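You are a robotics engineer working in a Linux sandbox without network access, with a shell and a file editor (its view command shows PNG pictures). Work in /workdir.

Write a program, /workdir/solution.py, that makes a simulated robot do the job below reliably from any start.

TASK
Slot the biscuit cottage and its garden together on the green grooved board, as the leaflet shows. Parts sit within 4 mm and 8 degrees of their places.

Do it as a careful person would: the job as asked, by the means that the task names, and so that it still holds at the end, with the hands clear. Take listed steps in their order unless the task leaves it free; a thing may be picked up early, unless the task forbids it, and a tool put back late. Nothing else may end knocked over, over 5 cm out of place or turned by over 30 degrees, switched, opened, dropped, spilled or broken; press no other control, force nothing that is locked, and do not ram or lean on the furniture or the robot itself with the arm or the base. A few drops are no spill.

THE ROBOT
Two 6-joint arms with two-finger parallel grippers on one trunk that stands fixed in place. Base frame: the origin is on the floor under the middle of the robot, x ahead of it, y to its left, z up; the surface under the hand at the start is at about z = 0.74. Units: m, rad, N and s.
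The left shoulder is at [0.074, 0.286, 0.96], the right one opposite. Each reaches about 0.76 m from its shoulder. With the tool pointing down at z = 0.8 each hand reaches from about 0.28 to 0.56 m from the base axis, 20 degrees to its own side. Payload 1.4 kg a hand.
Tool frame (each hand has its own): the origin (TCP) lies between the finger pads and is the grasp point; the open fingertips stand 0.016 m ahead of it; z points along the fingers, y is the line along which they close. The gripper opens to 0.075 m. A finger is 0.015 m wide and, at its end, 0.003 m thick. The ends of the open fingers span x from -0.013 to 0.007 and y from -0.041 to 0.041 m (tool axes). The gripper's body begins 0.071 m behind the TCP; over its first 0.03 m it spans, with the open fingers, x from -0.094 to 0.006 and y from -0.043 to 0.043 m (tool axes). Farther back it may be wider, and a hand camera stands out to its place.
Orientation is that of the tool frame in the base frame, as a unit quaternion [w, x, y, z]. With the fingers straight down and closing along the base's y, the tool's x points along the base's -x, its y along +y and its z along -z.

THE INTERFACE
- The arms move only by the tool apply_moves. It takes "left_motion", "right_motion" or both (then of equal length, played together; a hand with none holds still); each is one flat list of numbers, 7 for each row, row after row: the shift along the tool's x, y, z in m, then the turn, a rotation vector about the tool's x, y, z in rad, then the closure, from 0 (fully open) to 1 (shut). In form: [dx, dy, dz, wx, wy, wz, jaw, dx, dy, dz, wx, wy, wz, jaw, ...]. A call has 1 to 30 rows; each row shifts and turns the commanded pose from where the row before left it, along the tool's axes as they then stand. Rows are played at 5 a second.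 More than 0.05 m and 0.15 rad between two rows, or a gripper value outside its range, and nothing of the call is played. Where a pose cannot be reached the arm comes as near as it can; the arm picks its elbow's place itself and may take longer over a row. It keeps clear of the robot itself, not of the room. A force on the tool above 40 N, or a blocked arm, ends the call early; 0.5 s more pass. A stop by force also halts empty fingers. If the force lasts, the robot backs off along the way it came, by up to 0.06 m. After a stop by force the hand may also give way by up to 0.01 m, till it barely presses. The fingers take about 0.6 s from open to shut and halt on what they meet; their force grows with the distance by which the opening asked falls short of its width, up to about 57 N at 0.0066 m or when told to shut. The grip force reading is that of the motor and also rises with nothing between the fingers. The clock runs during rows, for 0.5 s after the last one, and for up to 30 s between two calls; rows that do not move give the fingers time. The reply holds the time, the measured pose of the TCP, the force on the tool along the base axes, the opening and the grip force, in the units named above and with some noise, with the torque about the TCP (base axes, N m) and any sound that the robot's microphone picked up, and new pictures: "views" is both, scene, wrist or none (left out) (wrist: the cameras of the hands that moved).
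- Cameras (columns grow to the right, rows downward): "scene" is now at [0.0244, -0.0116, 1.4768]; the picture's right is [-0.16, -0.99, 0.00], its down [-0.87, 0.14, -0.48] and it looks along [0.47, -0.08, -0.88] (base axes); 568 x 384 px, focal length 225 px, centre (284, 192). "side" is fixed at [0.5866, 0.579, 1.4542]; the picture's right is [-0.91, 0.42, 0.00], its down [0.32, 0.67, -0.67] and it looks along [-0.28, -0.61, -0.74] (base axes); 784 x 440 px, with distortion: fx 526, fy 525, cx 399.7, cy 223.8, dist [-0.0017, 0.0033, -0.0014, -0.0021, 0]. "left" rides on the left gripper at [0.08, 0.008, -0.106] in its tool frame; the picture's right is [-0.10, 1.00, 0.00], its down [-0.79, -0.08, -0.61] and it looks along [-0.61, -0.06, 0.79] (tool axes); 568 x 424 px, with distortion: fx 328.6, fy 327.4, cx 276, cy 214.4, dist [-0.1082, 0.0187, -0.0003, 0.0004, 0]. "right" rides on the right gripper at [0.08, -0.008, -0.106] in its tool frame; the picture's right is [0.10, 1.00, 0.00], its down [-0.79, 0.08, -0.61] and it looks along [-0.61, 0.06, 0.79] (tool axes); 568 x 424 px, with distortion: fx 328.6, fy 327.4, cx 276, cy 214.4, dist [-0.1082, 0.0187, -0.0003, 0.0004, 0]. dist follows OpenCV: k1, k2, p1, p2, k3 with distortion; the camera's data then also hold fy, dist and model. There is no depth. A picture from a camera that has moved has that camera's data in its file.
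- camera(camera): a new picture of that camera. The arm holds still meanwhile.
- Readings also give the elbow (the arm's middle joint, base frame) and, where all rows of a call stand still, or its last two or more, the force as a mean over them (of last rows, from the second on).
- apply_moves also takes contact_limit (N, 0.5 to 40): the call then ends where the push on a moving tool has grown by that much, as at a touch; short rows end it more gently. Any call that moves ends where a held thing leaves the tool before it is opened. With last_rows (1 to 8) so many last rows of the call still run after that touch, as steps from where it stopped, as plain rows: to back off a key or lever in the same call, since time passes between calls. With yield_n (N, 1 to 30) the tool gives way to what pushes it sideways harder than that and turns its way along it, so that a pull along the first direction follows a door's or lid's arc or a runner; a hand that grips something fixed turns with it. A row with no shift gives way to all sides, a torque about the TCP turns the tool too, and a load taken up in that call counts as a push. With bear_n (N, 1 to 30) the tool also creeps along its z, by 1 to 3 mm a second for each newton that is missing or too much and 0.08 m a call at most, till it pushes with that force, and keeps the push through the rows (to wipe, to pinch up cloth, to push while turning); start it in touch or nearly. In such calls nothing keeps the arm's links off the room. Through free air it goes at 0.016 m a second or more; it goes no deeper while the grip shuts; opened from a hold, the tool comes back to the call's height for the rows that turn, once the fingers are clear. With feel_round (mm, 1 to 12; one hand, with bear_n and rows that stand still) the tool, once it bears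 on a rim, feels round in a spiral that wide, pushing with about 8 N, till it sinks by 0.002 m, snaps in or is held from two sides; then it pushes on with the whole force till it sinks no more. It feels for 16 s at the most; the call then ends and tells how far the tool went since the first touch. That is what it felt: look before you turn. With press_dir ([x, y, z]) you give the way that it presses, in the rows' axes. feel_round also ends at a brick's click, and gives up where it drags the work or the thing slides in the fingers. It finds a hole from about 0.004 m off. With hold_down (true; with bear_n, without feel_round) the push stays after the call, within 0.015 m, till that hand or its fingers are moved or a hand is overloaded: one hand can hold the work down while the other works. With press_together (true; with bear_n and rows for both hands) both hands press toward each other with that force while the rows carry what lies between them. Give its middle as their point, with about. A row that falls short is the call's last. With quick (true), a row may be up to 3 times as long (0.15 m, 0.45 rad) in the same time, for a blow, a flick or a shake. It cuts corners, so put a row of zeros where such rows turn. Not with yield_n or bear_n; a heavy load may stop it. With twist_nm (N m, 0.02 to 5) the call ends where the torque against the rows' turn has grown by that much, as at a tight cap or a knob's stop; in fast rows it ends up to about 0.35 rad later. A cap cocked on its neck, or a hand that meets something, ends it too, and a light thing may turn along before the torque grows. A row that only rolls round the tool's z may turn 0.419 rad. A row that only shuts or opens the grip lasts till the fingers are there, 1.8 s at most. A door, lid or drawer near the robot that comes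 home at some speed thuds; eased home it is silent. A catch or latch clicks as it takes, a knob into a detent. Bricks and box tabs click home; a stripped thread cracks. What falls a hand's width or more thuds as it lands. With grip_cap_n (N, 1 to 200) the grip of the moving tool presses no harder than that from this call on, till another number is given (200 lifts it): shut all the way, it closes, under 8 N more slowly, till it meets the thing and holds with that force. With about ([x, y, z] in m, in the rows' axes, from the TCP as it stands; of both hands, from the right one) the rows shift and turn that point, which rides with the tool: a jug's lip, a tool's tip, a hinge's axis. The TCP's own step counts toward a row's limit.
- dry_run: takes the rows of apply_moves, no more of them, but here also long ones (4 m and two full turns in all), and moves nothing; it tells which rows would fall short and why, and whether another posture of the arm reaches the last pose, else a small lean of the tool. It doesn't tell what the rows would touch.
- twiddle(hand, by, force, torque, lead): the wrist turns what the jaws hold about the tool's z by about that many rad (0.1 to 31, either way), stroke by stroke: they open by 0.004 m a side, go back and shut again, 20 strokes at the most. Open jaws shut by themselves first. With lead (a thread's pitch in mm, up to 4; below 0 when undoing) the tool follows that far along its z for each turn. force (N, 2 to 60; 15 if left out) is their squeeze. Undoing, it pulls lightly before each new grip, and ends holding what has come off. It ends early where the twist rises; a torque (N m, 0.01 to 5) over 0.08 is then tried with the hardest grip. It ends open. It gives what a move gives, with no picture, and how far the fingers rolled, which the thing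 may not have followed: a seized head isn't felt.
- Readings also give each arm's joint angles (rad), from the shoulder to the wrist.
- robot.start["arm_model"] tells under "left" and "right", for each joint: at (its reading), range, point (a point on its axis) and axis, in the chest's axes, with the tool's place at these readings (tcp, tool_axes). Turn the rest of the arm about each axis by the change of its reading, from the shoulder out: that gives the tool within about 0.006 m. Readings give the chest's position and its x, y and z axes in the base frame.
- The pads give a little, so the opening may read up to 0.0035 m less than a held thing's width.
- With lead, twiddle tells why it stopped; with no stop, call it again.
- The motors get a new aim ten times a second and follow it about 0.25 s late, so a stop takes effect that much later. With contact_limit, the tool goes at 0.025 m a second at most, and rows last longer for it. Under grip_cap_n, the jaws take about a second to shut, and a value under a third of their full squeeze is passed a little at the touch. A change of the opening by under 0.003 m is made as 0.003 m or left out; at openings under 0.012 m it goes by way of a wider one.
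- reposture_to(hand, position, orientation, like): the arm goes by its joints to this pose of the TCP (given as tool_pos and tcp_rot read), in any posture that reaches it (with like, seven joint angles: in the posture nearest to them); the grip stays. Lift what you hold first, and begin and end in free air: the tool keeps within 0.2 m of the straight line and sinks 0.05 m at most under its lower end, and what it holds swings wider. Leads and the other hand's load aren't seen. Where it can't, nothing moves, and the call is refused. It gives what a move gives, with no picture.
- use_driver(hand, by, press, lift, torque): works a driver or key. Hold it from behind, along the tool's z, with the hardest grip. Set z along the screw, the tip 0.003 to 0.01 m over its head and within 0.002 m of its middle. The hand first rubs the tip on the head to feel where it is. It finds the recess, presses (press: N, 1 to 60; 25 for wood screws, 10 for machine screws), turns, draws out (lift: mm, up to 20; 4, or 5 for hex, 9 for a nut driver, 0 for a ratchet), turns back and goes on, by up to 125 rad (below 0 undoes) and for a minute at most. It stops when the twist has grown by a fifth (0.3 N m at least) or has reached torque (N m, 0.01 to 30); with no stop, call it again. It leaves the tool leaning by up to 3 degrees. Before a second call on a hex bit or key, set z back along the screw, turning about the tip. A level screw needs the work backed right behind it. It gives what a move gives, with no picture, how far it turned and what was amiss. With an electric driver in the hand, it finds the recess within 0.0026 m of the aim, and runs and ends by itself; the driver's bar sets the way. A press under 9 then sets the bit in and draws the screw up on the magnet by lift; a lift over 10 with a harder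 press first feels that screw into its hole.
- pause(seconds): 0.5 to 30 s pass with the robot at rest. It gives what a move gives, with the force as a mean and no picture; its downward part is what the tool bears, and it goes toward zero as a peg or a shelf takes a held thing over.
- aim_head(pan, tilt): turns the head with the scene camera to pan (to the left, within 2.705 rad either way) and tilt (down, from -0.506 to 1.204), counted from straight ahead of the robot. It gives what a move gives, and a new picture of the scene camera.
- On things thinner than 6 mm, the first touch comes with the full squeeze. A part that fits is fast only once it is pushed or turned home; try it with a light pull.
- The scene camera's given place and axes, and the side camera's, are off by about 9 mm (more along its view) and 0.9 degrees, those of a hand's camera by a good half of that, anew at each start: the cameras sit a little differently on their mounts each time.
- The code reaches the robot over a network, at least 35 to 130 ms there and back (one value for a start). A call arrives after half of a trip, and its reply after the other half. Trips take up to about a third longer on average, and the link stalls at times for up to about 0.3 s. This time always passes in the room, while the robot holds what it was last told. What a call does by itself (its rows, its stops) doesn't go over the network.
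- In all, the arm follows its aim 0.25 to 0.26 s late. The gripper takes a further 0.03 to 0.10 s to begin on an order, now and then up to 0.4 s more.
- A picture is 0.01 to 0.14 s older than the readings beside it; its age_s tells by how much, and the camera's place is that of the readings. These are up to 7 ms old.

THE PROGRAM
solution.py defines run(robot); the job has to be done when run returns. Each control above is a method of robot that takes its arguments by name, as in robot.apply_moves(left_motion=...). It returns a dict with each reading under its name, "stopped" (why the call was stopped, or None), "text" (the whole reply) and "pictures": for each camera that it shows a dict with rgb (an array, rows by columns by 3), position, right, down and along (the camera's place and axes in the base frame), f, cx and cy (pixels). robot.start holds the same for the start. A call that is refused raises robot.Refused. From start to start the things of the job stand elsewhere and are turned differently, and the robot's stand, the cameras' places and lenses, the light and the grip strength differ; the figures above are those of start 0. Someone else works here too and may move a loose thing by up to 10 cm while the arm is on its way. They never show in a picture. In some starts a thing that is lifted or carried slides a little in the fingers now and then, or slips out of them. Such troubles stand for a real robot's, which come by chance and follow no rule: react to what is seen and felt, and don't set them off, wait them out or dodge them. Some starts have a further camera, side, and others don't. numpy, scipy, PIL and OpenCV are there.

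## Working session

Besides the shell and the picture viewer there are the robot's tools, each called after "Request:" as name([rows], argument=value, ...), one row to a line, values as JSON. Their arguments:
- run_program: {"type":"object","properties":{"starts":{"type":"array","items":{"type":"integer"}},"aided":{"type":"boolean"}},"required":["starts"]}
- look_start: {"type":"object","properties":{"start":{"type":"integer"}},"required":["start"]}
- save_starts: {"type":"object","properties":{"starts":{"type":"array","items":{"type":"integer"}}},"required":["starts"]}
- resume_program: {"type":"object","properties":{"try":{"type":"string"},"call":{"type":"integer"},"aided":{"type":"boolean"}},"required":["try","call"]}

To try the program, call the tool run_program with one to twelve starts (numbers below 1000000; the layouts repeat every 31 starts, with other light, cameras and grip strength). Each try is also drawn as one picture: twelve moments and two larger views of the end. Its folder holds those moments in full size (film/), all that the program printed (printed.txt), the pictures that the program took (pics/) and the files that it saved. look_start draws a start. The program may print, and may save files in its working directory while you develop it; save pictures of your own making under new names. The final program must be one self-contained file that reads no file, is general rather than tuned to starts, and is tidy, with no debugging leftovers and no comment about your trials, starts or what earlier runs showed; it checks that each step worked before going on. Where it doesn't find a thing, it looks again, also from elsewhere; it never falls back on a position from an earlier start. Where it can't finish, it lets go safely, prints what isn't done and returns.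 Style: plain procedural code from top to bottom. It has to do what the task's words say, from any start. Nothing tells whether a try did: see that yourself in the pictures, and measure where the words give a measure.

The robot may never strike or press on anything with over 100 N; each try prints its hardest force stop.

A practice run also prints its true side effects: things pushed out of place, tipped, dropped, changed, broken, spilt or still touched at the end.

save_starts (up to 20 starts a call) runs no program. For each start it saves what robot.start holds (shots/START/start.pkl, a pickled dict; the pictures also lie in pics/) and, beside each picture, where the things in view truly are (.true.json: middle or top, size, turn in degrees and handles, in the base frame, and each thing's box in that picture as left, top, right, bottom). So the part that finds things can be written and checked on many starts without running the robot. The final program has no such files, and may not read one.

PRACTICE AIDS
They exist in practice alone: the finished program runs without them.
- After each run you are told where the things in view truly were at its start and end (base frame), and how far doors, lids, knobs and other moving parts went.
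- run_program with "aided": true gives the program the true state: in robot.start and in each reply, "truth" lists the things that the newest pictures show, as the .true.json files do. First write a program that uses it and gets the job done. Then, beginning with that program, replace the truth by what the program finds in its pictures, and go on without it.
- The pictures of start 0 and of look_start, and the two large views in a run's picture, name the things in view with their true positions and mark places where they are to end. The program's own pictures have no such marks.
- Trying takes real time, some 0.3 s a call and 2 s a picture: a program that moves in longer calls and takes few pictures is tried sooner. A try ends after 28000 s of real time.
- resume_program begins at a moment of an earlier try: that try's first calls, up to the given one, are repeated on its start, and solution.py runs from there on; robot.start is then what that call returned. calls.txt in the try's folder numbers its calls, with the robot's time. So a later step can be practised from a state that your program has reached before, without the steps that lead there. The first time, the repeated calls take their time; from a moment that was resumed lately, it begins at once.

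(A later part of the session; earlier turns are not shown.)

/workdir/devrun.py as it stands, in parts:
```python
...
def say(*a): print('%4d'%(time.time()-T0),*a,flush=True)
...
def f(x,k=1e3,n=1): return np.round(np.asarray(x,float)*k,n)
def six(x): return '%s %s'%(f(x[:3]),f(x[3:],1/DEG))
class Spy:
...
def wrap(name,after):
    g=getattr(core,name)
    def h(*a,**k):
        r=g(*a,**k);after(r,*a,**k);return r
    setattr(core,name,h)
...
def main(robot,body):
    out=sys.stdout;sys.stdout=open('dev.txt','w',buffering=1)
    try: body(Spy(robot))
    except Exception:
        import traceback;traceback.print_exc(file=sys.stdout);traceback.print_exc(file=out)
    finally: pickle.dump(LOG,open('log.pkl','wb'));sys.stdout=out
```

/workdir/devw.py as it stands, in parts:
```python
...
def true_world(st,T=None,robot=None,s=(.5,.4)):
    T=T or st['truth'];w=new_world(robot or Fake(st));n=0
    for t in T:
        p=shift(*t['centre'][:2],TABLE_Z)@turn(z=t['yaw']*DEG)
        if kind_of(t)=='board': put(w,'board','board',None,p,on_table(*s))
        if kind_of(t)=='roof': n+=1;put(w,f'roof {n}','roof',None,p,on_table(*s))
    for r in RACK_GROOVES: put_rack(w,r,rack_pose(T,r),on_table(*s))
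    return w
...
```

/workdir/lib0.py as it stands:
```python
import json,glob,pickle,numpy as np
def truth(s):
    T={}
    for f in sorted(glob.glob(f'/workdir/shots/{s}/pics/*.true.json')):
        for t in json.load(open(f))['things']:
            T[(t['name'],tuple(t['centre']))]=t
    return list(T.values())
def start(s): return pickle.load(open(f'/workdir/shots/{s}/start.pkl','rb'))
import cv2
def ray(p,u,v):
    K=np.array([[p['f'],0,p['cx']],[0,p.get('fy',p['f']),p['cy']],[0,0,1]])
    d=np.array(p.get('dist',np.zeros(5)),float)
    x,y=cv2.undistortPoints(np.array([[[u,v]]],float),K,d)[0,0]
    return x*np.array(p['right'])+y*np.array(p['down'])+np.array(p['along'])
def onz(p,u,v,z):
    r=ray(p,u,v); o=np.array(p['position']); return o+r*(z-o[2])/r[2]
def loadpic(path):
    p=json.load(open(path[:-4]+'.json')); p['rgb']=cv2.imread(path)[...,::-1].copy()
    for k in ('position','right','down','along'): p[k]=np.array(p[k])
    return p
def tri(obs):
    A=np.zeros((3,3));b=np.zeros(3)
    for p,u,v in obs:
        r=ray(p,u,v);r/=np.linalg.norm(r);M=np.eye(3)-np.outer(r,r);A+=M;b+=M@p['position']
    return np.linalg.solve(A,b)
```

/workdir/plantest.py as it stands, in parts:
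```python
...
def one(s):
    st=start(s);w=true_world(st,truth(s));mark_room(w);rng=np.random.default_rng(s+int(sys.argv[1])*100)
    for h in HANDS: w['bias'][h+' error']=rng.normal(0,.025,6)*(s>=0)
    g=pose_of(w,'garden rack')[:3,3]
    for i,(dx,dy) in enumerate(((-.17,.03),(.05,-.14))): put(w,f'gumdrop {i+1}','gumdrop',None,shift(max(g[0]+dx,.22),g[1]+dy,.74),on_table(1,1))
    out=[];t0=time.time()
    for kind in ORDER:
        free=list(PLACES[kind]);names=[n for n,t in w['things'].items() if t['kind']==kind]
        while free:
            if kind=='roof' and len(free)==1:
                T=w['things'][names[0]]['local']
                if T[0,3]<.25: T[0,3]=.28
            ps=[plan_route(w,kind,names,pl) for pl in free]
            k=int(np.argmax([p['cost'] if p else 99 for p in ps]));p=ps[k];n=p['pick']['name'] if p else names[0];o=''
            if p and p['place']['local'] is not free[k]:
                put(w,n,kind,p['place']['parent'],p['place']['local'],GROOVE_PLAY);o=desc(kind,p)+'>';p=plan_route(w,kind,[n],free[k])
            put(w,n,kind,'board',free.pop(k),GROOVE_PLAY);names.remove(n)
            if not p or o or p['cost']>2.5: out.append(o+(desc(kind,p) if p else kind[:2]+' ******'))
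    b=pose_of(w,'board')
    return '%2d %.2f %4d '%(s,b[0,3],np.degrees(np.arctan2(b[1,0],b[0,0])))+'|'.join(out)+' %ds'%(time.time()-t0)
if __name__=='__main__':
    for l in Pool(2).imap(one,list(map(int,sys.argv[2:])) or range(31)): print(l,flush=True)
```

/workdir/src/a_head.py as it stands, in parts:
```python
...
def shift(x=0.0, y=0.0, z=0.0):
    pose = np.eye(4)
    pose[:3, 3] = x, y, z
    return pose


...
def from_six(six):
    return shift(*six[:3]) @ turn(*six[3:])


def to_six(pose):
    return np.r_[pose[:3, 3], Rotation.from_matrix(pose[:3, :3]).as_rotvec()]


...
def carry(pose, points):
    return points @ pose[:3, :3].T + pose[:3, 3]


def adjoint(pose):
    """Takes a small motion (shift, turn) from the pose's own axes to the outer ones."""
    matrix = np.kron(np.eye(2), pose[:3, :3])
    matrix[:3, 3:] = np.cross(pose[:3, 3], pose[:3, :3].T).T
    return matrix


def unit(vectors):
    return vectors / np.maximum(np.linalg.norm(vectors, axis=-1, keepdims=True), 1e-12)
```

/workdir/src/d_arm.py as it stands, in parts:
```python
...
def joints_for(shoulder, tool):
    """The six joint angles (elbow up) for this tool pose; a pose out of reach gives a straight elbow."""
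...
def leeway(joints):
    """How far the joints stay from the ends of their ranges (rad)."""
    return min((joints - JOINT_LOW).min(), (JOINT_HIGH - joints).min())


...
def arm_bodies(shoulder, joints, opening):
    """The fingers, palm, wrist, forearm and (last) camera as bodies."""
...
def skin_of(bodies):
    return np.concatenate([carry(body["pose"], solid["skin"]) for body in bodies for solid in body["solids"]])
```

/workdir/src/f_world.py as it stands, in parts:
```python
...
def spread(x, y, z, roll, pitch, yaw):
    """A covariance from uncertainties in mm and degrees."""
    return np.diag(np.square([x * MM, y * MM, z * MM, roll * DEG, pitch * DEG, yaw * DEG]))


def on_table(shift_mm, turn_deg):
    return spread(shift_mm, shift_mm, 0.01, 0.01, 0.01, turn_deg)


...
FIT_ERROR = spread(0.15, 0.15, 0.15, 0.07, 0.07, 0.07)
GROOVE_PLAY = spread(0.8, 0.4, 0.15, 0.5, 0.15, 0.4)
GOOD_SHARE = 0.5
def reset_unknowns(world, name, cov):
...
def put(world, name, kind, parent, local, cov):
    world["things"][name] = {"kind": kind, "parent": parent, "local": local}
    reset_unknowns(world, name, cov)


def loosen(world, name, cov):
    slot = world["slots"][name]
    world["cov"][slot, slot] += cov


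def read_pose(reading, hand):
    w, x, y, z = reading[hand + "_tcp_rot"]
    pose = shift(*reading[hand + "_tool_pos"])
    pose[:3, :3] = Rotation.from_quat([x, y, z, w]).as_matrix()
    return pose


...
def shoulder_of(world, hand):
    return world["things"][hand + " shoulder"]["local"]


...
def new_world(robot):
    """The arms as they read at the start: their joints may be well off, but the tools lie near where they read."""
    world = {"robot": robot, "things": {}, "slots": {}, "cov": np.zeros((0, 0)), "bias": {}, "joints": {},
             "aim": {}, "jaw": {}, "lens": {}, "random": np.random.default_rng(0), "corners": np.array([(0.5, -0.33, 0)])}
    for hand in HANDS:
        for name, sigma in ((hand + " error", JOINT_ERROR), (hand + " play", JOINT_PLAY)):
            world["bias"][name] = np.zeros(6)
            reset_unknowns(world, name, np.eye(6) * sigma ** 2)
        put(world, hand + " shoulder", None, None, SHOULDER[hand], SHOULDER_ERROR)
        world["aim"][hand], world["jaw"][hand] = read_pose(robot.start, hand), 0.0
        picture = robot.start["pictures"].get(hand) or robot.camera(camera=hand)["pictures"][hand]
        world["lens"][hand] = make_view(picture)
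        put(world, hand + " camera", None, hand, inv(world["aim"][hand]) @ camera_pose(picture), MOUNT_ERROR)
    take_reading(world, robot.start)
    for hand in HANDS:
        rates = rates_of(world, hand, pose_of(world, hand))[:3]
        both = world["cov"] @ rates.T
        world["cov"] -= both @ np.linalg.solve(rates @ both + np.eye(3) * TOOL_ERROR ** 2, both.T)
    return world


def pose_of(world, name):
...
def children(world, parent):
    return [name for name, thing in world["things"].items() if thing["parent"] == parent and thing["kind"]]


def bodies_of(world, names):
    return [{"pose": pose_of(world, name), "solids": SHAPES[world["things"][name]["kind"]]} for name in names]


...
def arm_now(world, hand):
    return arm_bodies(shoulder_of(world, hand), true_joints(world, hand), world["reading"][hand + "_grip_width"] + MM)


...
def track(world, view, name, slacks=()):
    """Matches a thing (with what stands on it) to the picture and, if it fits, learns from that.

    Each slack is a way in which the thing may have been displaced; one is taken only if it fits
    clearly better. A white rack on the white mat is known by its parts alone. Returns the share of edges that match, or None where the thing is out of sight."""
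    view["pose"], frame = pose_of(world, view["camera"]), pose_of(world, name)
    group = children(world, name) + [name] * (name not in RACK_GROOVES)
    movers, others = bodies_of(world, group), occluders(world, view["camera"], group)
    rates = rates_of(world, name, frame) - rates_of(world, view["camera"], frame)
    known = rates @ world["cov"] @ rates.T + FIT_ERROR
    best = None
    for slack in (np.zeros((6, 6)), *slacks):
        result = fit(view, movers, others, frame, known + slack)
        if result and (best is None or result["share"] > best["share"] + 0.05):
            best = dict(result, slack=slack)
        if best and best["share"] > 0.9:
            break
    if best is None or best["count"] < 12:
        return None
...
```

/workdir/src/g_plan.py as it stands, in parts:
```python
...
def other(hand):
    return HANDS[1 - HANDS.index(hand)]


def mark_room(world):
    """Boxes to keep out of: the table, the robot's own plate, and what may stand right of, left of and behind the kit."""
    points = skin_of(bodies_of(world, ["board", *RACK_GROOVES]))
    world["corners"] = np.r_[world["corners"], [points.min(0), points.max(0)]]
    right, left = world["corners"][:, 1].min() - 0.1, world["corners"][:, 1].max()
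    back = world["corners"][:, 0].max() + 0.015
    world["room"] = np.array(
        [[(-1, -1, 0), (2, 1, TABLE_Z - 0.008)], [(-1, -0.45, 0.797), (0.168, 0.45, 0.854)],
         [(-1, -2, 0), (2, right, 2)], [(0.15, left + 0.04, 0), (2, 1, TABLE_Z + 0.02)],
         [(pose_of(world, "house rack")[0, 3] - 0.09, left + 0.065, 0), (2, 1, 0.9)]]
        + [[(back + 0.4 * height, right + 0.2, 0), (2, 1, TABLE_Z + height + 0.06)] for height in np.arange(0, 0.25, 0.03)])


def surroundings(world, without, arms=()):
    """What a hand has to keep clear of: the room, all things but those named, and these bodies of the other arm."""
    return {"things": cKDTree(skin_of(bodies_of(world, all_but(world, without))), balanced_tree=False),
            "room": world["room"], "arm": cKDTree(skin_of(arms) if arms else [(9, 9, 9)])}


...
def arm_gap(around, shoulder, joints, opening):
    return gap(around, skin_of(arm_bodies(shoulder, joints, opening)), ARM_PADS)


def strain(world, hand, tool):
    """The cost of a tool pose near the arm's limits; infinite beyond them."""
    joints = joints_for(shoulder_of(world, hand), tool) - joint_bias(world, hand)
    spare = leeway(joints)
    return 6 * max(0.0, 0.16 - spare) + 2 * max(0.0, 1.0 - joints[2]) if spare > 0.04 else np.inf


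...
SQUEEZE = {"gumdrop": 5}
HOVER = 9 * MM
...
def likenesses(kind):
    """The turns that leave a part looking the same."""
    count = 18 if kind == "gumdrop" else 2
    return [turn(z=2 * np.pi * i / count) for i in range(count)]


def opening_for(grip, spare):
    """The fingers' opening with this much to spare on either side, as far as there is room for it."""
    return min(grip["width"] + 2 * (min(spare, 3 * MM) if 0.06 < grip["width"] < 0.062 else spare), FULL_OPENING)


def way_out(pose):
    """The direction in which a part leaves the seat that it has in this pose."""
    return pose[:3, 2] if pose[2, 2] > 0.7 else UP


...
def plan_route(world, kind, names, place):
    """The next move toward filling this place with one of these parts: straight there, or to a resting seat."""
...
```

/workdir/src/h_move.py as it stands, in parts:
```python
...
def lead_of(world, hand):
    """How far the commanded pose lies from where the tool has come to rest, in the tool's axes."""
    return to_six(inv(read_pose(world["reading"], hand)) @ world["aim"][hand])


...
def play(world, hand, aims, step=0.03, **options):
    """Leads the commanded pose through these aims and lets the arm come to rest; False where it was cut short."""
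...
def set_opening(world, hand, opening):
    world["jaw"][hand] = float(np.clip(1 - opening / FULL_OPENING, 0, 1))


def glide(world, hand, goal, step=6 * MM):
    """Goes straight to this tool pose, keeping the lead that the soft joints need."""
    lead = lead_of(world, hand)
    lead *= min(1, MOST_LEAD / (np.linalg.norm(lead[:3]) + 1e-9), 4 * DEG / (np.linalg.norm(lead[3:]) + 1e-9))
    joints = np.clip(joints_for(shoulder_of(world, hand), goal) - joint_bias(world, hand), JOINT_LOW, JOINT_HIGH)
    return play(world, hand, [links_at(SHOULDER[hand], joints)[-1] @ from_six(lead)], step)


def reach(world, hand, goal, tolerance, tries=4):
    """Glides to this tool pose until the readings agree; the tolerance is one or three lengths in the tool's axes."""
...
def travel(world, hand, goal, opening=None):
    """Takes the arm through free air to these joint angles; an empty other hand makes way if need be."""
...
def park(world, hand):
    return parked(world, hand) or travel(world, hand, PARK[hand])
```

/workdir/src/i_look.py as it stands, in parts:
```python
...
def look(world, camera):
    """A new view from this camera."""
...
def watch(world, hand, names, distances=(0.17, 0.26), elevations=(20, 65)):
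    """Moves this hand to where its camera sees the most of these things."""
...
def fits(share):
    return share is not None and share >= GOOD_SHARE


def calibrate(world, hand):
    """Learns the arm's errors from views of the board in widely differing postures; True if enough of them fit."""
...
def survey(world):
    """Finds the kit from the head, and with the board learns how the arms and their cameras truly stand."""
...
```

```bash
cd /workdir && cat > ed.py <<'E'
def sub(f,*pairs):
    s=open('/workdir/src/'+f).read()
    for a,b in pairs:
        assert s.count(a)==1,(f,s.count(a),a)
        s=s.replace(a,b)
    open('/workdir/src/'+f,'w').write(s)
def redo(f,start,end,new):
    s=open('/workdir/src/'+f).read();a=s.index(start);b=s.index(end,a+1) if end else len(s)
    open('/workdir/src/'+f,'w').write(s[:a]+new+s[b:])
E
python - <<'E'
from ed import *
sub('f_world.py',('np.array([(0.5, -0.33, 0)])','np.array([(0.45, -0.33, TABLE_Z), (0.45, 0.2, TABLE_Z)])'),
('''    known = rates @ world["cov"] @ rates.T + FIT_ERROR
''','''    sight = carry(inv(frame), view["pose"][:3, 3])
    known = rates @ world["cov"] @ rates.T + FIT_ERROR
    known[:3, :3] += np.outer(sight, sight) * SIZE_ERROR ** 2
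    if world["things"][name]["kind"] in HALF_OUTLINES and abs(unit(sight)[1]) < 0.3:
        known += EDGE_ON_ERROR
'''),
('GROOVE_PLAY =','EDGE_ON_ERROR = spread(3, 0, 3, 0, 3, 0)\nSIZE_ERROR = 0.003\nGROOVE_PLAY ='))
sub('g_plan.py',('''    points = skin_of(bodies_of(world, ["board", *RACK_GROOVES]))
    world["corners"] = np.r_[world["corners"], [points.min(0), points.max(0)]]''','''    points = np.r_[world["corners"], skin_of(bodies_of(world, ["board", *RACK_GROOVES]))]
    points = points[points[:, 2] > TABLE_Z / 2]
    world["corners"] = np.array([points.min(0), points.max(0)])'''))
E
cat > src/j_job.py <<'E'
# ---------------------------------------------------------------- taking and setting parts

IN_HAND = spread(1.5, 0.6, 1.5, 0.6, 2, 0.6)
SLIDES = (spread(4, 0.3, 4, 0.5, 6, 0.5), spread(10, 0.5, 10, 2, 18, 2))
SETTLED = spread(0.8, 0.8, 0.8, 1.5, 1, 1)
UNSETTLED = (spread(3, 3, 5, 5, 5, 4),)


def standoff(world, hand, name, tool, opening):
    """The pose, just clear of the part, from which the fingers slide straight onto it at this tool pose."""
    shoulder, around = shoulder_of(world, hand), surroundings(world, [name])
    part, out = cKDTree(skin_of(bodies_of(world, [name]))), way_out(pose_of(world, name))
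    options = [(-np.inf, shift(*out * 0.02) @ tool)]
    for way in (out, unit(out - tool[:3, 2]), -tool[:3, 2]):
        room = 12 * MM
        for far in np.arange(0.02, 0.11, 0.01):
            pose = shift(*way * far) @ tool
            if strain(world, hand, pose) == np.inf:
                break
            joints = joints_for(shoulder, pose)
            room = min(room, arm_gap(around, shoulder, joints, opening))
            clear = min(part.query(skin_of(arm_bodies(shoulder, joints, 0)[:2]))[0].min(), 18 * MM)
            options.append((room + clear - far / 20, pose))
    return max(options, key=lambda option: option[0])[1]


def holding(world, hand, grip):
    return -5 * MM < world["reading"][hand + "_grip_width"] - grip["width"] < 4 * MM


def in_part_axes(world, name, cov):
    """A covariance given at the tool, as one of the part that it holds."""
    turned = adjoint(inv(world["things"][name]["local"]))
    return turned @ cov @ turned.T


def take(world, plan):
    """Looks for the part once more, grips it and lifts it out of its seat; True if the hand then holds it."""
    hand, grip, name = plan["hand"], plan["grip"], plan["pick"]["name"]
    kind, group = world["things"][name]["kind"], world["things"][name]["parent"] or name
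    opening, tool = opening_for(grip, 8 * MM), plan["pick"]["likeness"] @ grip["tool"]
    planned = pose_of(world, name) @ tool
    away = standoff(world, hand, name, planned, opening) @ inv(planned)
    if not travel(world, hand, joints_for(shoulder_of(world, hand), away @ planned), opening):
        return False
    view = look(world, hand)
    if not fits(track(world, view, group, NUDGED)):
        return False
    goal = pose_of(world, name) @ tool
    if np.linalg.norm(to_six(inv(planned) @ goal) * (1, 1, 1, 0.1, 0.1, 0.1)) > 12 * MM:
        return False
    if not (reach(world, hand, away @ goal, np.array([3, 1.2, 6]) * MM)
            and reach(world, hand, shift(*away[:3, 3] * 0.35) @ goal, np.array([3, 1.2, 4]) * MM, 2)
            and reach(world, hand, goal, np.array([2, 1, 1.5]) * MM, 3)):
        return False
    out = way_out(pose_of(world, name))
    set_opening(world, hand, 0)
    play(world, hand, [world["aim"][hand]], grip_cap_n=SQUEEZE.get(kind, 25))
    if not holding(world, hand, grip):
        set_opening(world, hand, opening)
        play(world, hand, [])
        reach(world, hand, away @ goal, 6 * MM)
        return False
    off = to_six(inv(pose_of(world, name) @ tool) @ pose_of(world, hand)) * (1, 0, 1, 0, 1, 0)
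    world["things"][name].update(parent=hand, local=inv(tool @ from_six(off)))
    reset_unknowns(world, name, in_part_axes(world, name, IN_HAND))
    if group != name:
        loosen(world, group, on_table(0.7, 0.4))
    reach(world, hand, shift(*out * (plan["pick"]["entry"] + HOVER + 4 * MM)) @ pose_of(world, hand), 4 * MM, 2)
    return True


def offset_from(world, name, target, way):
    """How high the part is above the target pose, and the most that a point near its foot is aside of it."""
    skin = SKINS[world["things"][name]["kind"]]
    points = skin[skin[:, 2] < 30 * MM][::7]
    off = carry(pose_of(world, name), points) - carry(target, points)
    return (off @ way).mean(), np.linalg.norm(off - np.outer(off @ way, way), axis=1).max()


def lower(world, hand, name, target, way, entry):
    """Lines the part up above its seat and feeds it in, step by step; True once it is down."""
    goal = target @ inv(world["things"][name]["local"])
    for _ in range(7):
        height, aside = offset_from(world, name, target, way)
        if aside < 0.9 * MM and height < entry + 7 * MM:
            break
        wanted = np.clip(height - 1 * MM, entry + 2.5 * MM, entry + 5 * MM)
        if not glide(world, hand, shift(*way * wanted) @ goal):
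            return False
    stalled = 0.0
    while stalled < 8 * MM:
        height = offset_from(world, name, target, way)[0]
        if height < 1.5 * MM:
            return True
        step = min(height, 4 * MM if stalled else 8 * MM)
        if not glide(world, hand, shift(*way * (height - step)) @ goal, 4 * MM):
            return False
        gained = height - offset_from(world, name, target, way)[0]
        stalled = stalled + step - gained if gained < 0.6 * step else 0.0
    return offset_from(world, name, target, way)[0] < 3.5 * MM


def look_at_held(world, cameras, name, group):
    """Measures the held part against what it goes into; True if a camera saw it."""
    seen = False
    for camera in cameras:
        view = look(world, camera)
        if group:
            track(world, view, group, NUDGED)
        slides = () if seen else [in_part_axes(world, name, slide) for slide in SLIDES]
        seen |= fits(track(world, view, name, slides))
    return seen


def set_in(world, plan):
    """Carries the held part to its seat, feeds it in and lets go; True if it is then seen there."""
    hand, grip, name, seat = plan["hand"], plan["grip"], plan["pick"]["name"], plan["place"]
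    group, local = seat["parent"], seat["local"] @ seat["tilt"] @ seat["likeness"]
    way = way_out(pose_of(world, group) @ seat["local"])
    above = shift(*way * (seat["entry"] + HOVER + 3 * MM))
    hover = above @ pose_of(world, group) @ local @ inv(world["things"][name]["local"])
    if not travel(world, hand, joints_for(shoulder_of(world, hand), hover)):
        return False
    cameras = [other(hand)] * watch(world, other(hand), [name]) + [hand]
    for _ in range(4):
        look_at_held(world, cameras, name, group)
        if lower(world, hand, name, pose_of(world, group) @ local, way, seat["entry"]):
            break
        reach(world, hand, above @ pose_of(world, group) @ local @ inv(world["things"][name]["local"]), 4 * MM)
    else:
        return False
    opening = opening_for(grip, 4 * MM)
    set_opening(world, hand, opening)
    play(world, hand, [])
    put(world, name, world["things"][name]["kind"], group, seat["local"] @ seat["likeness"], SETTLED)
    if group:
        loosen(world, group, on_table(0.7, 0.4))
    reach(world, hand, standoff(world, hand, name, pose_of(world, hand), opening), 6 * MM, 2)
    view = look(world, cameras[0])
    if group:
        track(world, view, group, NUDGED)
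    return fits(track(world, view, name, UNSETTLED))


def misfit(world, name, place):
    """How far a part is from this place on the board: its middle in mm, and its turn in degrees."""
    kind = world["things"][name]["kind"]
    off = inv(pose_of(world, "board") @ place) @ pose_of(world, name)
    middle = (SKINS[kind].min(0) + SKINS[kind].max(0)) / 2
    turned = min(np.linalg.norm(to_six(off @ likeness)[3:]) for likeness in likenesses(kind))
    return np.linalg.norm(carry(off, middle) - middle) / MM, (np.arccos(off[2, 2]) if kind == "gumdrop" else turned) / DEG


def open_work(world, kind):
    """The places of this kind that are not yet filled, and the parts that are not yet in a place."""
    places, names = [], [name for name, thing in world["things"].items() if thing["kind"] == kind]
    for place in PLACES[kind]:
        there = [name for name in names if (np.array(misfit(world, name, place)) < (3.2, 6)).all()]
        if there:
            names.remove(there[0])
        else:
            places.append(place)
    return places, names


def build(world, kind):
    """Fills the places of one kind of part, the hardest first."""
    for _ in range(2 * len(PLACES[kind]) + 2):
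        places, names = open_work(world, kind)
        plans = [plan for plan in (plan_route(world, kind, names, place) for place in places) if plan]
        if not plans:
            break
        plan = max(plans, key=lambda plan: plan["cost"])
        if take(world, plan):
            if not set_in(world, plan) and children(world, plan["hand"]):
                return False
    return not open_work(world, kind)[0]
E
cat >> devrun.py <<'E'
def desc(p):
    T=p['grip']['tool'];return '%s %s %s%+d at %s tilt %d cost %.1f to %s %s'%(p['pick']['name'],p['hand'],'face' if p['grip']['face'] else 'edge',round(np.degrees(np.arctan2(T[2,0],-T[2,2]))),f(T[:3,3],n=0),round(to_six(p['place']['tilt'])[3]/DEG),p['cost'],p['place']['parent'],f(p['place']['local'][:2,3],n=0))
_take=core.take
def take_(w,p):
    say('TAKE',desc(p),'call',w['robot'].n);r=_take(w,p);say(' took',r,w['reading'][p['hand']+'_grip_width'],'call',w['robot'].n);return r
core.take=take_
def _set(r,w,p):
    n=p['pick']['name'];k=w['things'][n]['kind'];say(' set',r,n,'misfit',f(min(core.misfit(w,n,q) for q in PLACES[k]),1),'call',w['robot'].n,'t',w['reading']['t'])
wrap('set_in',_set)
_off=core.offset_from;TR=[]
def off_(w,n,t,way):
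    r=_off(w,n,t,way);h=w['things'][n]['parent'];e='%.1f/%.1f/%.0f'%(r[0]*1e3,r[1]*1e3,-(pose_of(w,h)[:3,:3]@core.lead_of(w,h)[:3])@way*1e3)
    if not TR or TR[-1]!=e: TR.append(e)
    return r
core.offset_from=off_
def _low(r,*a): say('  lower',r,' '.join(TR));TR.clear()
wrap('lower',_low)
def _reach(r,w,h,g,*a): say('   reach',r,six(to_six(inv(g)@pose_of(w,h))),'call',w['robot'].n)
wrap('reach',_reach)
E
cat > solution.py <<'E'
import sys; sys.path.insert(0,'/workdir')
import devrun,core
from devrun import say,f,six
def body(robot):
    w=core.new_world(robot)
    say('survey',core.survey(w))
    for n in core.children(w,None): say(n,six(core.to_six(core.pose_of(w,n))))
    for k in core.ORDER:
        if not core.build(w,k): say('FAILED',k);break
    for h in core.HANDS: core.park(w,h)
def run(robot): devrun.main(robot,body)
E
cat > fake.py <<'E'
"""a kinematic stand-in for the robot, to shake out plain errors before a real run"""
from devw import *
import core,devrun,sys
class Bot:
    Refused=RuntimeError
    def __init__(s,n):
        s.start=start(n);s.T={h:read_pose(s.start,h) for h in HANDS};s.wd={h:.075 for h in HANDS};s.t=0;s.s=n;s.rows=0
    def reply(s):
        r={'stopped':None,'text':'','t':s.t}
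        for h in HANDS:
            q=Rotation.from_matrix(s.T[h][:3,:3]).as_quat();r|={h+'_tool_pos':s.T[h][:3,3],h+'_tcp_rot':np.roll(q,1),h+'_grip_width':s.wd[h]}
        return r
    def apply_moves(s,**k):
        for h in HANDS:
            for row in np.reshape(k.get(h+'_motion',[]),(-1,7)):
                assert np.linalg.norm(row[:3])<.05 and np.linalg.norm(row[3:6])<.15
                s.T[h]=s.T[h]@from_six(row[:6]);s.wd[h]=max((1-row[6])*.075,0) if row[6]<1 else s.held;s.t+=.2
                if leeway(joints_for(SHOULDER[h],s.T[h]))<-.01: print('LIMIT',h,joints_for(SHOULDER[h],s.T[h]))
        s.t+=.5;return s.reply()
    def camera(s,camera): return {'text':'','pictures':{camera:s.start['pictures'][camera]}}
def go(n):
    b=Bot(n);r=devrun.Spy(b);w=true_world(b.start,truth(n),r);mark_room(w);g=pose_of(w,'garden rack')[:3,3]
    for i,(dx,dy) in enumerate(((-.17,.03),(.05,-.14))): put(w,f'gumdrop {i+1}','gumdrop',None,shift(max(g[0]+dx,.22),g[1]+dy,.74),on_table(1,1))
    core.track=lambda *a,**k:1.;t=core.take
    def take(w,p): b.held=p['grip']['width'];return t(w,p)
    core.take=take
    for h in HANDS: core.park(w,h);core.calibrate(w,h);core.park(w,h)
    for k in ORDER: print('BUILT',k,core.build(w,k))
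    core.take=t
if __name__=='__main__': go(int(sys.argv[1]))
E
OMP_NUM_THREADS=1 timeout 500 python fake.py 2 > /tmp/o.txt 2>&1; grep -v "reach True\|travel .* True" /tmp/o.txt | cut -c1-170 | tail -90
```

```text
LIMIT right [ 0.78692077  1.42632379  0.28468291  1.89651702  0.53014863 -2.38173906]
LIMIT right [ 0.78782894  1.4548446   0.26244145  1.92321241  0.53061278 -2.40633568]
LIMIT right [ 0.78873711  1.48336534  0.24020014  1.94990774  0.53107692 -2.43093229]
LIMIT right [ 0.78873711  1.48336534  0.24020014  1.94990774  0.53107692 -2.43093229]
LIMIT right [ 0.78873711  1.48336534  0.24020014  1.94990774  0.53107692 -2.43093229]
LIMIT right [ 0.78834941  1.45104732  0.32291492  1.88631574  0.53289873 -2.40488349]
LIMIT right [ 0.78802474  1.44339755  0.35521327  1.84837182  0.53445391 -2.37871917]
LIMIT right [ 0.78776236  1.44017597  0.37852461  1.81489716  0.53573823 -2.35244748]
LIMIT right [ 0.78756146  1.43943982  0.39682761  1.78386676  0.53674773 -2.32607694]
LIMIT right [ 0.78742123  1.44044261  0.41165214  1.75450843  0.53747873 -2.29961638]
LIMIT right [ 0.78734082  1.44281112  0.42376379  1.72644136  0.53792785 -2.27307496]
LIMIT right [ 0.78731933  1.44633464  0.43359515  1.69945547  0.53809204 -2.24646207]
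LIMIT right [ 0.78735584  1.45088788  0.44140359  1.6734307   0.53796855 -2.21978736]
LIMIT right [ 0.78744939  1.45639688  0.44734093  1.64830141  0.53755499 -2.19306066]
LIMIT right [ 0.78759901  1.46282237  0.45148763  1.62403881  0.53684931 -2.16629195]
LIMIT right [ 0.78780365  1.47015127  0.45386998  1.60064216  0.53584981 -2.13949135]
LIMIT right [ 0.78806228  1.47839294  0.45446793  1.57813476  0.53455515 -2.11266902]
LIMIT right [ 0.78837381  1.4875785   0.45321628  1.55656324  0.53296439 -2.08583518]
  37   lower True 13.3/88.2/-0 -60.4/71.6/-0 -61.0/72.0/-0
  37  set True fence 1 misfit [0. 0.] call 305 t 561.6999999999925
  41 TAKE fence 4 right face-7 at [ 0.  0. 30.] tilt 0 cost 0.3 to board [132. -40.] call 305
  42  took True 0.008 call 314
LIMIT right [ 0.49780139  0.40658164  1.94285222  0.89532145  0.06556663 -2.15178811]
LIMIT right [ 0.49780139  0.4237751   1.95614103  0.8648392   0.06556663 -2.25818216]
LIMIT right [ 0.49780139  0.44096855  1.96942983  0.83435694  0.06556663 -2.36457622]
LIMIT right [ 0.49780139  0.45816201  1.98271863  0.80387468  0.06556663 -2.47097027]
LIMIT right [ 0.49780139  0.47535547  1.99600743  0.77339242  0.06556663 -2.57736432]
LIMIT right [ 0.49780139  0.47535547  1.99600743  0.77339242  0.06556663 -2.57736432]
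LIMIT right [ 0.49780139  0.47535547  1.99600743  0.77339242  0.06556663 -2.57736432]
LIMIT right [ 0.49842965  0.47549898  1.99754352  0.77167177  0.06563132 -2.54794003]
LIMIT right [ 0.49899736  0.47574805  1.9989345   0.76999458  0.06568975 -2.51857611]
LIMIT right [ 0.49950164  0.47610058  2.00018351  0.76836003  0.06574163 -2.48927539]
LIMIT right [ 0.49993974  0.47655439  2.00129374  0.76676729  0.06578669 -2.46004065]
LIMIT right [ 0.50030898  0.47710723  2.00226847  0.76521552  0.06582466 -2.43087455]
LIMIT right [ 0.50060678  0.47775678  2.00311103  0.76370388  0.06585528 -2.40177968]
LIMIT right [ 0.50083063  0.47850068  2.00382481  0.76223151  0.06587829 -2.37275851]
LIMIT right [ 0.50097815  0.47933648  2.00441327  0.76079756  0.06589345 -2.34381343]
LIMIT right [ 0.50104704  0.48026171  2.00487992  0.75940117  0.06590053 -2.31494674]
LIMIT right [ 0.50103511  0.48127382  2.00522831  0.75804146  0.0658993  -2.28616062]
LIMIT right [ 0.50094027  0.48237023  2.00546205  0.75671753  0.06588955 -2.25745715]
LIMIT right [ 0.50076052  0.48354833  2.00558479  0.75542849  0.06587108 -2.22883831]
LIMIT right [ 0.500494    0.48480543  2.00560022  0.75417343  0.06584368 -2.20030597]
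LIMIT right [ 0.50013893  0.48613886  2.00551208  0.75295143  0.06580718 -2.17186191]
LIMIT right [ 0.49969364  0.48754588  2.00532413  0.75176154  0.06576138 -2.14350778]
LIMIT right [ 0.49915657  0.48902374  2.00504015  0.75060283  0.06570613 -2.11524514]
LIMIT right [ 0.49852627  0.49056966  2.00466397  0.74947432  0.06564127 -2.08707543]
  43   lower True 21.0/0.0/0 14.7/41.7/0 14.4/41.7/0 14.1/41.7/0 13.8/41.7/0 13.5/41.7/0 13.3/41.7/0 13.0/41.7/0 5.7/41.7/0 0.7/41.7/0
  43  set True fence 4 misfit [0. 0.] call 328 t 604.0999999999999
  44 TAKE fence 2 right face+0 at [ 0.  0. 30.] tilt 0 cost 0.2 to board [-72. -92.] call 328
  45  took True 0.008 call 334
LIMIT right [0.86195273 0.65763563 1.43134177 1.05261526 0.         2.07989056]
LIMIT right [0.86195273 0.67217094 1.45146858 1.01795314 0.         2.15033584]
LIMIT right [0.86195273 0.68670625 1.47159539 0.98329102 0.         2.22078112]
LIMIT right [0.86195273 0.70124156 1.4917222  0.94862889 0.         2.29122639]
LIMIT right [0.86195273 0.71577687 1.51184901 0.91396677 0.         2.36167167]
LIMIT right [0.86195273 0.73031218 1.53197582 0.87930465 0.         2.43211695]
LIMIT right [0.86195273 0.74484749 1.55210264 0.84464253 0.         2.50256223]
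LIMIT right [0.86195273 0.74484749 1.55210264 0.84464253 0.         2.50256223]
LIMIT right [0.86195273 0.74484749 1.55210264 0.84464253 0.         2.50256223]
LIMIT right [0.86149849 0.74505449 1.55382313 0.84271503 0.         2.47253717]
LIMIT right [0.86110047 0.7453697  1.55535031 0.84087265 0.         2.44256834]
LIMIT right [0.86076092 0.74579009 1.55668928 0.83911328 0.         2.41265797]
LIMIT right [0.860482   0.74631262 1.55784522 0.83743482 0.         2.38280824]
LIMIT right [ 0.86026579  0.74693418  1.55882336  0.8358351  -0.          2.35302121]
LIMIT right [ 0.86011431  0.74765168  1.55962899  0.83431199 -0.          2.32329891]
LIMIT right [ 0.86002947  0.74846195  1.56026743  0.83286328 -0.          2.29364326]
LIMIT right [ 0.86001312  0.74936183  1.56074407  0.83148676 -0.          2.26405609]
LIMIT right [ 0.860067    0.7503481   1.56106434  0.83018021 -0.          2.23453916]
LIMIT right [ 0.8601928   0.75141756  1.56123373  0.82894137 -0.          2.20509414]
LIMIT right [ 0.86039209  0.75256695  1.56125776  0.82776795 -0.          2.17572262]
LIMIT right [ 0.86066637  0.75379301  1.56114199  0.82665766 -0.          2.14642608]
LIMIT right [ 0.86101704  0.75509246  1.56089203  0.82560816 -0.          2.11720593]
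LIMIT right [ 0.86144542  0.75646202  1.56051353  0.8246171  -0.          2.0880635 ]
  46   lower True 21.0/0.0/0 14.0/34.4/0 13.0/34.4/0 12.0/34.4/0 11.5/34.4/0 3.5/34.4/0 0.0/34.4/0
  46  set True fence 2 misfit [0. 0.] call 349 t 636.9000000000053
  46 TAKE fence 3 right face+0 at [ 0.  0. 30.] tilt 0 cost 0.2 to board [ 72. -92.] call 349
  47  took True 0.008 call 355
LIMIT right [0.58864205 0.37347102 2.07337541 0.69474622 0.         2.11315093]
LIMIT right [0.58864205 0.39611824 2.08910051 0.6563739  0.         2.17120124]
LIMIT right [0.58864205 0.41876547 2.10482561 0.61800158 0.         2.22925154]
LIMIT right [0.58864205 0.41876547 2.10482561 0.61800158 0.         2.22925154]
LIMIT right [0.58864205 0.41876547 2.10482561 0.61800158 0.         2.22925154]
LIMIT right [0.58841123 0.42164503 2.10644328 0.61350435 0.         2.20064547]
LIMIT right [ 0.58827034  0.42460432  2.10794258  0.60904576 -0.          2.17212932]
LIMIT right [ 0.58822127  0.42764016  2.10932728  0.60462521 -0.          2.14370499]
LIMIT right [ 0.58826577  0.43074939  2.11060118  0.60024209 -0.          2.11537424]
LIMIT right [ 0.58840552  0.43392881  2.11176812  0.59589572 -0.          2.08713873]
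  47   lower True 21.0/0.0/0 14.0/13.3/0 13.0/13.3/0 12.0/13.3/0 11.5/13.3/0 3.5/13.3/0 -0.0/13.3/0
  48  set True fence 3 misfit [0. 0.] call 370 t 669.9000000000108
BUILT fence True
```

```bash
cd /workdir && python - <<'E'
from ed import *
sub('j_job.py',('local=inv(tool @ from_six(off)))','local=inv(grip["tool"] @ from_six(off)))'),
('''    stalled = 0.0
''','''    if offset_from(world, name, target, way)[1] > 2.5 * MM:
        return False
    stalled = 0.0
'''))
E
OMP_NUM_THREADS=1 timeout 500 python fake.py 2 > /tmp/o.txt 2>&1; grep -c LIMIT /tmp/o.txt; grep -v "reach True\|travel .* True\|took True\|lower True\|LIMIT\|BUILT.*True" /tmp/o.txt | cut -c1-170 | tail -50
```

```text
0
   3 TAKE cleft tree 8 right face+0 at [-11.   0.  58.] tilt 0 cost 0.0 to board [84. 56.] call 26
   4  set True cleft tree 8 misfit [0. 0.] call 41 t 83.40000000000052
   5 TAKE wall 1 left face-14 at [ 0.  0. 50.] tilt 0 cost 0.1 to board [-9. 36.] call 41
   7  set True wall 1 misfit [0. 0.] call 57 t 111.70000000000083
   8 TAKE wall 2 left edge-21 at [-0. -2. 61.] tilt 0 cost 1.6 to board [-81.  36.] call 57
  10  set True wall 2 misfit [0. 0.] call 72 t 136.10000000000076
  10 TAKE pointed tree 9 right edge-21 at [-0. -2. 64.] tilt 0 cost 0.5 to board [84. 56.] call 72
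  11  set True pointed tree 9 misfit [0. 0.] call 94 t 168.79999999999944
  11 TAKE gable 3 left face+21 at [ 0.  0. 86.] tilt 0 cost 0.3 to board [-45.  70.] call 94
  12  set True gable 3 misfit [0. 0.] call 118 t 210.9999999999976
  13 TAKE gable 4 left edge-21 at [ -0.  -2. 116.] tilt 0 cost 0.7 to board [-45.   1.] call 118
  14  set True gable 4 misfit [0. 0.] call 142 t 250.79999999999592
  15 TAKE roof 2 right edge-35 at [-9.  0. 17.] tilt 0 cost 0.6 to board [-10.  36.] call 142
  16  set True roof 2 misfit [0. 0.] call 161 t 287.29999999999427
  16 TAKE roof 1 left edge+0 at [-0.  0. 16.] tilt 0 cost 0.0 to board [-80.  36.] call 161
  18  set True roof 1 misfit [0. 0.] call 180 t 320.3999999999928
  19 TAKE toadstool 6 right edge-42 at [-0. -4. 29.] tilt 0 cost 1.4 to board [-85. -52.] call 180
  21  set True toadstool 6 misfit [0. 0.] call 196 t 349.49999999999153
  21 TAKE frog 7 right face-14 at [ 0.  0. 42.] tilt 0 cost 0.0 to board [ 62. -34.] call 196
  22  set True frog 7 misfit [0. 0.] call 211 t 377.89999999999026
  23 TAKE gumdrop 1 left edge-35 at [-10.   0.  19.] tilt 0 cost 0.3 to board [-45.  70.] call 211
  24  set True gumdrop 1 misfit [0. 0.] call 230 t 413.79999999998864
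  24 TAKE gumdrop 2 right edge-35 at [-10.   0.  19.] tilt 0 cost 0.3 to board [-45.   1.] call 230
  27  set True gumdrop 2 misfit [0. 0.] call 250 t 453.9999999999868
  27 TAKE gate 5 right face+0 at [ 0.  0. 37.] tilt 0 cost 0.0 to board [  0. -92.] call 250
  29  set True gate 5 misfit [0. 0.] call 266 t 482.0999999999856
  35 TAKE fence 1 right face-42 at [ 0.  0. 30.] tilt 0 cost 0.8 to board [-132.  -40.] call 266
  37  set True fence 1 misfit [0. 0.] call 282 t 513.3999999999844
  41 TAKE fence 4 right face-7 at [ 0.  0. 30.] tilt 0 cost 0.3 to board [132. -40.] call 282
  42  set True fence 4 misfit [0. 0.] call 296 t 537.8999999999887
  44 TAKE fence 2 right face+0 at [ 0.  0. 30.] tilt 0 cost 0.2 to board [-72. -92.] call 296
  45  set True fence 2 misfit [0. 0.] call 311 t 562.699999999993
  46 TAKE fence 3 right face+0 at [ 0.  0. 30.] tilt 0 cost 0.2 to board [ 72. -92.] call 311
  47  set True fence 3 misfit [0. 0.] call 325 t 583.7999999999965
```

Request:
run_program(starts=[2,7], aided=true)

```text
start 2: the program ran to its end; ended at 213 s after 100 calls; force stops 0; side effects: cot bush1 is still touched; picture: runs/011_start2/film.png
truly, at the start (base frame, m): grooved board middle [0.424, -0.014, 0.747], turned -94.0 degrees; wall biscuit middle [0.487, 0.223, 0.778], turned -89.0 degrees; wall biscuit middle [0.445, 0.223, 0.778], turned -89.0 degrees; gable biscuit middle [0.571, 0.225, 0.807], turned -89.0 degrees; gable biscuit middle [0.529, 0.224, 0.807], turned -89.0 degrees; cleft tree biscuit middle [0.515, -0.322, 0.784], turned -89.0 degrees; pointed tree biscuit middle [0.558, -0.229, 0.793], turned -89.0 degrees; frog biscuit middle [0.513, -0.23, 0.775], turned -89.0 degrees; toadstool biscuit middle [0.47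, -0.323, 0.772], turned -89.0 degrees; fence biscuit middle [0.425, -0.324, 0.767], turned -89.0 degrees; fence biscuit middle [0.423, -0.232, 0.767], turned -89.0 degrees; fence biscuit middle [0.38, -0.325, 0.767], turned -89.0 degrees; fence biscuit middle [0.378, -0.233, 0.767], turned -89.0 degrees; gate biscuit middle [0.468, -0.231, 0.771], turned -89.0 degrees; roof biscuit middle [0.366, 0.224, 0.744], turned -100.0 degrees; roof biscuit middle [0.252, 0.252, 0.744], turned -93.0 degrees
truly, at the end (base frame, m): grooved board middle [0.424, -0.014, 0.747], turned -94.0 degrees; wall biscuit middle [0.487, 0.223, 0.778], turned -89.0 degrees; wall biscuit middle [0.445, 0.223, 0.778], turned -89.0 degrees; gable biscuit middle [0.571, 0.225, 0.807], turned -89.0 degrees; gable biscuit middle [0.529, 0.224, 0.807], turned -89.0 degrees; cleft tree biscuit middle [0.245, -0.32, 0.976], turned 0.0 degrees; pointed tree biscuit middle [0.557, -0.229, 0.793], turned -89.0 degrees; frog biscuit middle [0.512, -0.23, 0.775], turned -89.0 degrees; toadstool biscuit middle [0.469, -0.323, 0.772], turned -89.0 degrees; fence biscuit middle [0.424, -0.324, 0.767], turned -89.0 degrees; fence biscuit middle [0.422, -0.232, 0.767], turned -89.0 degrees; fence biscuit middle [0.379, -0.325, 0.767], turned -89.0 degrees; fence biscuit middle [0.377, -0.233, 0.767], turned -89.0 degrees; gate biscuit middle [0.467, -0.231, 0.771], turned -89.0 degrees; roof biscuit middle [0.366, 0.224, 0.744], turned -100.0 degrees; roof biscuit middle [0.252, 0.252, 0.744], turned -93.0 degrees

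start 7: the program ran to its end; ended at 228 s after 112 calls; force stops 0; side effects: cot bush1 broken; picture: runs/011_start7/film.png
truly, at the start (base frame, m): grooved board middle [0.467, -0.034, 0.747], turned -86.0 degrees; wall biscuit middle [0.538, 0.221, 0.778], turned -84.0 degrees; wall biscuit middle [0.496, 0.217, 0.778], turned -84.0 degrees; gable biscuit middle [0.622, 0.23, 0.807], turned -84.0 degrees; gable biscuit middle [0.58, 0.225, 0.807], turned -84.0 degrees; cleft tree biscuit middle [0.583, -0.357, 0.784], turned -82.0 degrees; pointed tree biscuit middle [0.616, -0.26, 0.793], turned -82.0 degrees; frog biscuit middle [0.571, -0.266, 0.775], turned -82.0 degrees; toadstool biscuit middle [0.539, -0.363, 0.772], turned -82.0 degrees; fence biscuit middle [0.494, -0.369, 0.767], turned -82.0 degrees; fence biscuit middle [0.482, -0.278, 0.767], turned -82.0 degrees; fence biscuit middle [0.45, -0.375, 0.767], turned -82.0 degrees; fence biscuit middle [0.438, -0.284, 0.767], turned -82.0 degrees; gate biscuit middle [0.527, -0.272, 0.771], turned -82.0 degrees; roof biscuit middle [0.414, 0.269, 0.744], turned -81.0 degrees; roof biscuit middle [0.322, 0.199, 0.744], turned -81.0 degrees
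truly, at the end (base frame, m): grooved board middle [0.464, -0.034, 0.747], turned -87.0 degrees; wall biscuit middle [0.538, 0.221, 0.778], turned -84.0 degrees; wall biscuit middle [0.496, 0.217, 0.778], turned -84.0 degrees; gable biscuit middle [0.622, 0.23, 0.807], turned -84.0 degrees; gable biscuit middle [0.58, 0.225, 0.807], turned -84.0 degrees; cleft tree biscuit middle [0.524, -0.115, 0.781], turned -87.0 degrees; pointed tree biscuit middle [0.615, -0.261, 0.793], turned -83.0 degrees; frog biscuit middle [0.571, -0.266, 0.775], turned -83.0 degrees; toadstool biscuit middle [0.538, -0.363, 0.772], turned -83.0 degrees; fence biscuit middle [0.494, -0.369, 0.767], turned -83.0 degrees; fence biscuit middle [0.482, -0.278, 0.767], turned -83.0 degrees; fence biscuit middle [0.449, -0.375, 0.767], turned -83.0 degrees; fence biscuit middle [0.437, -0.284, 0.767], turned -83.0 degrees; gate biscuit middle [0.526, -0.272, 0.771], turned -83.0 degrees; roof biscuit middle [0.414, 0.269, 0.744], turned -81.0 degrees; roof biscuit middle [0.322, 0.199, 0.744], turned -81.0 degrees
```

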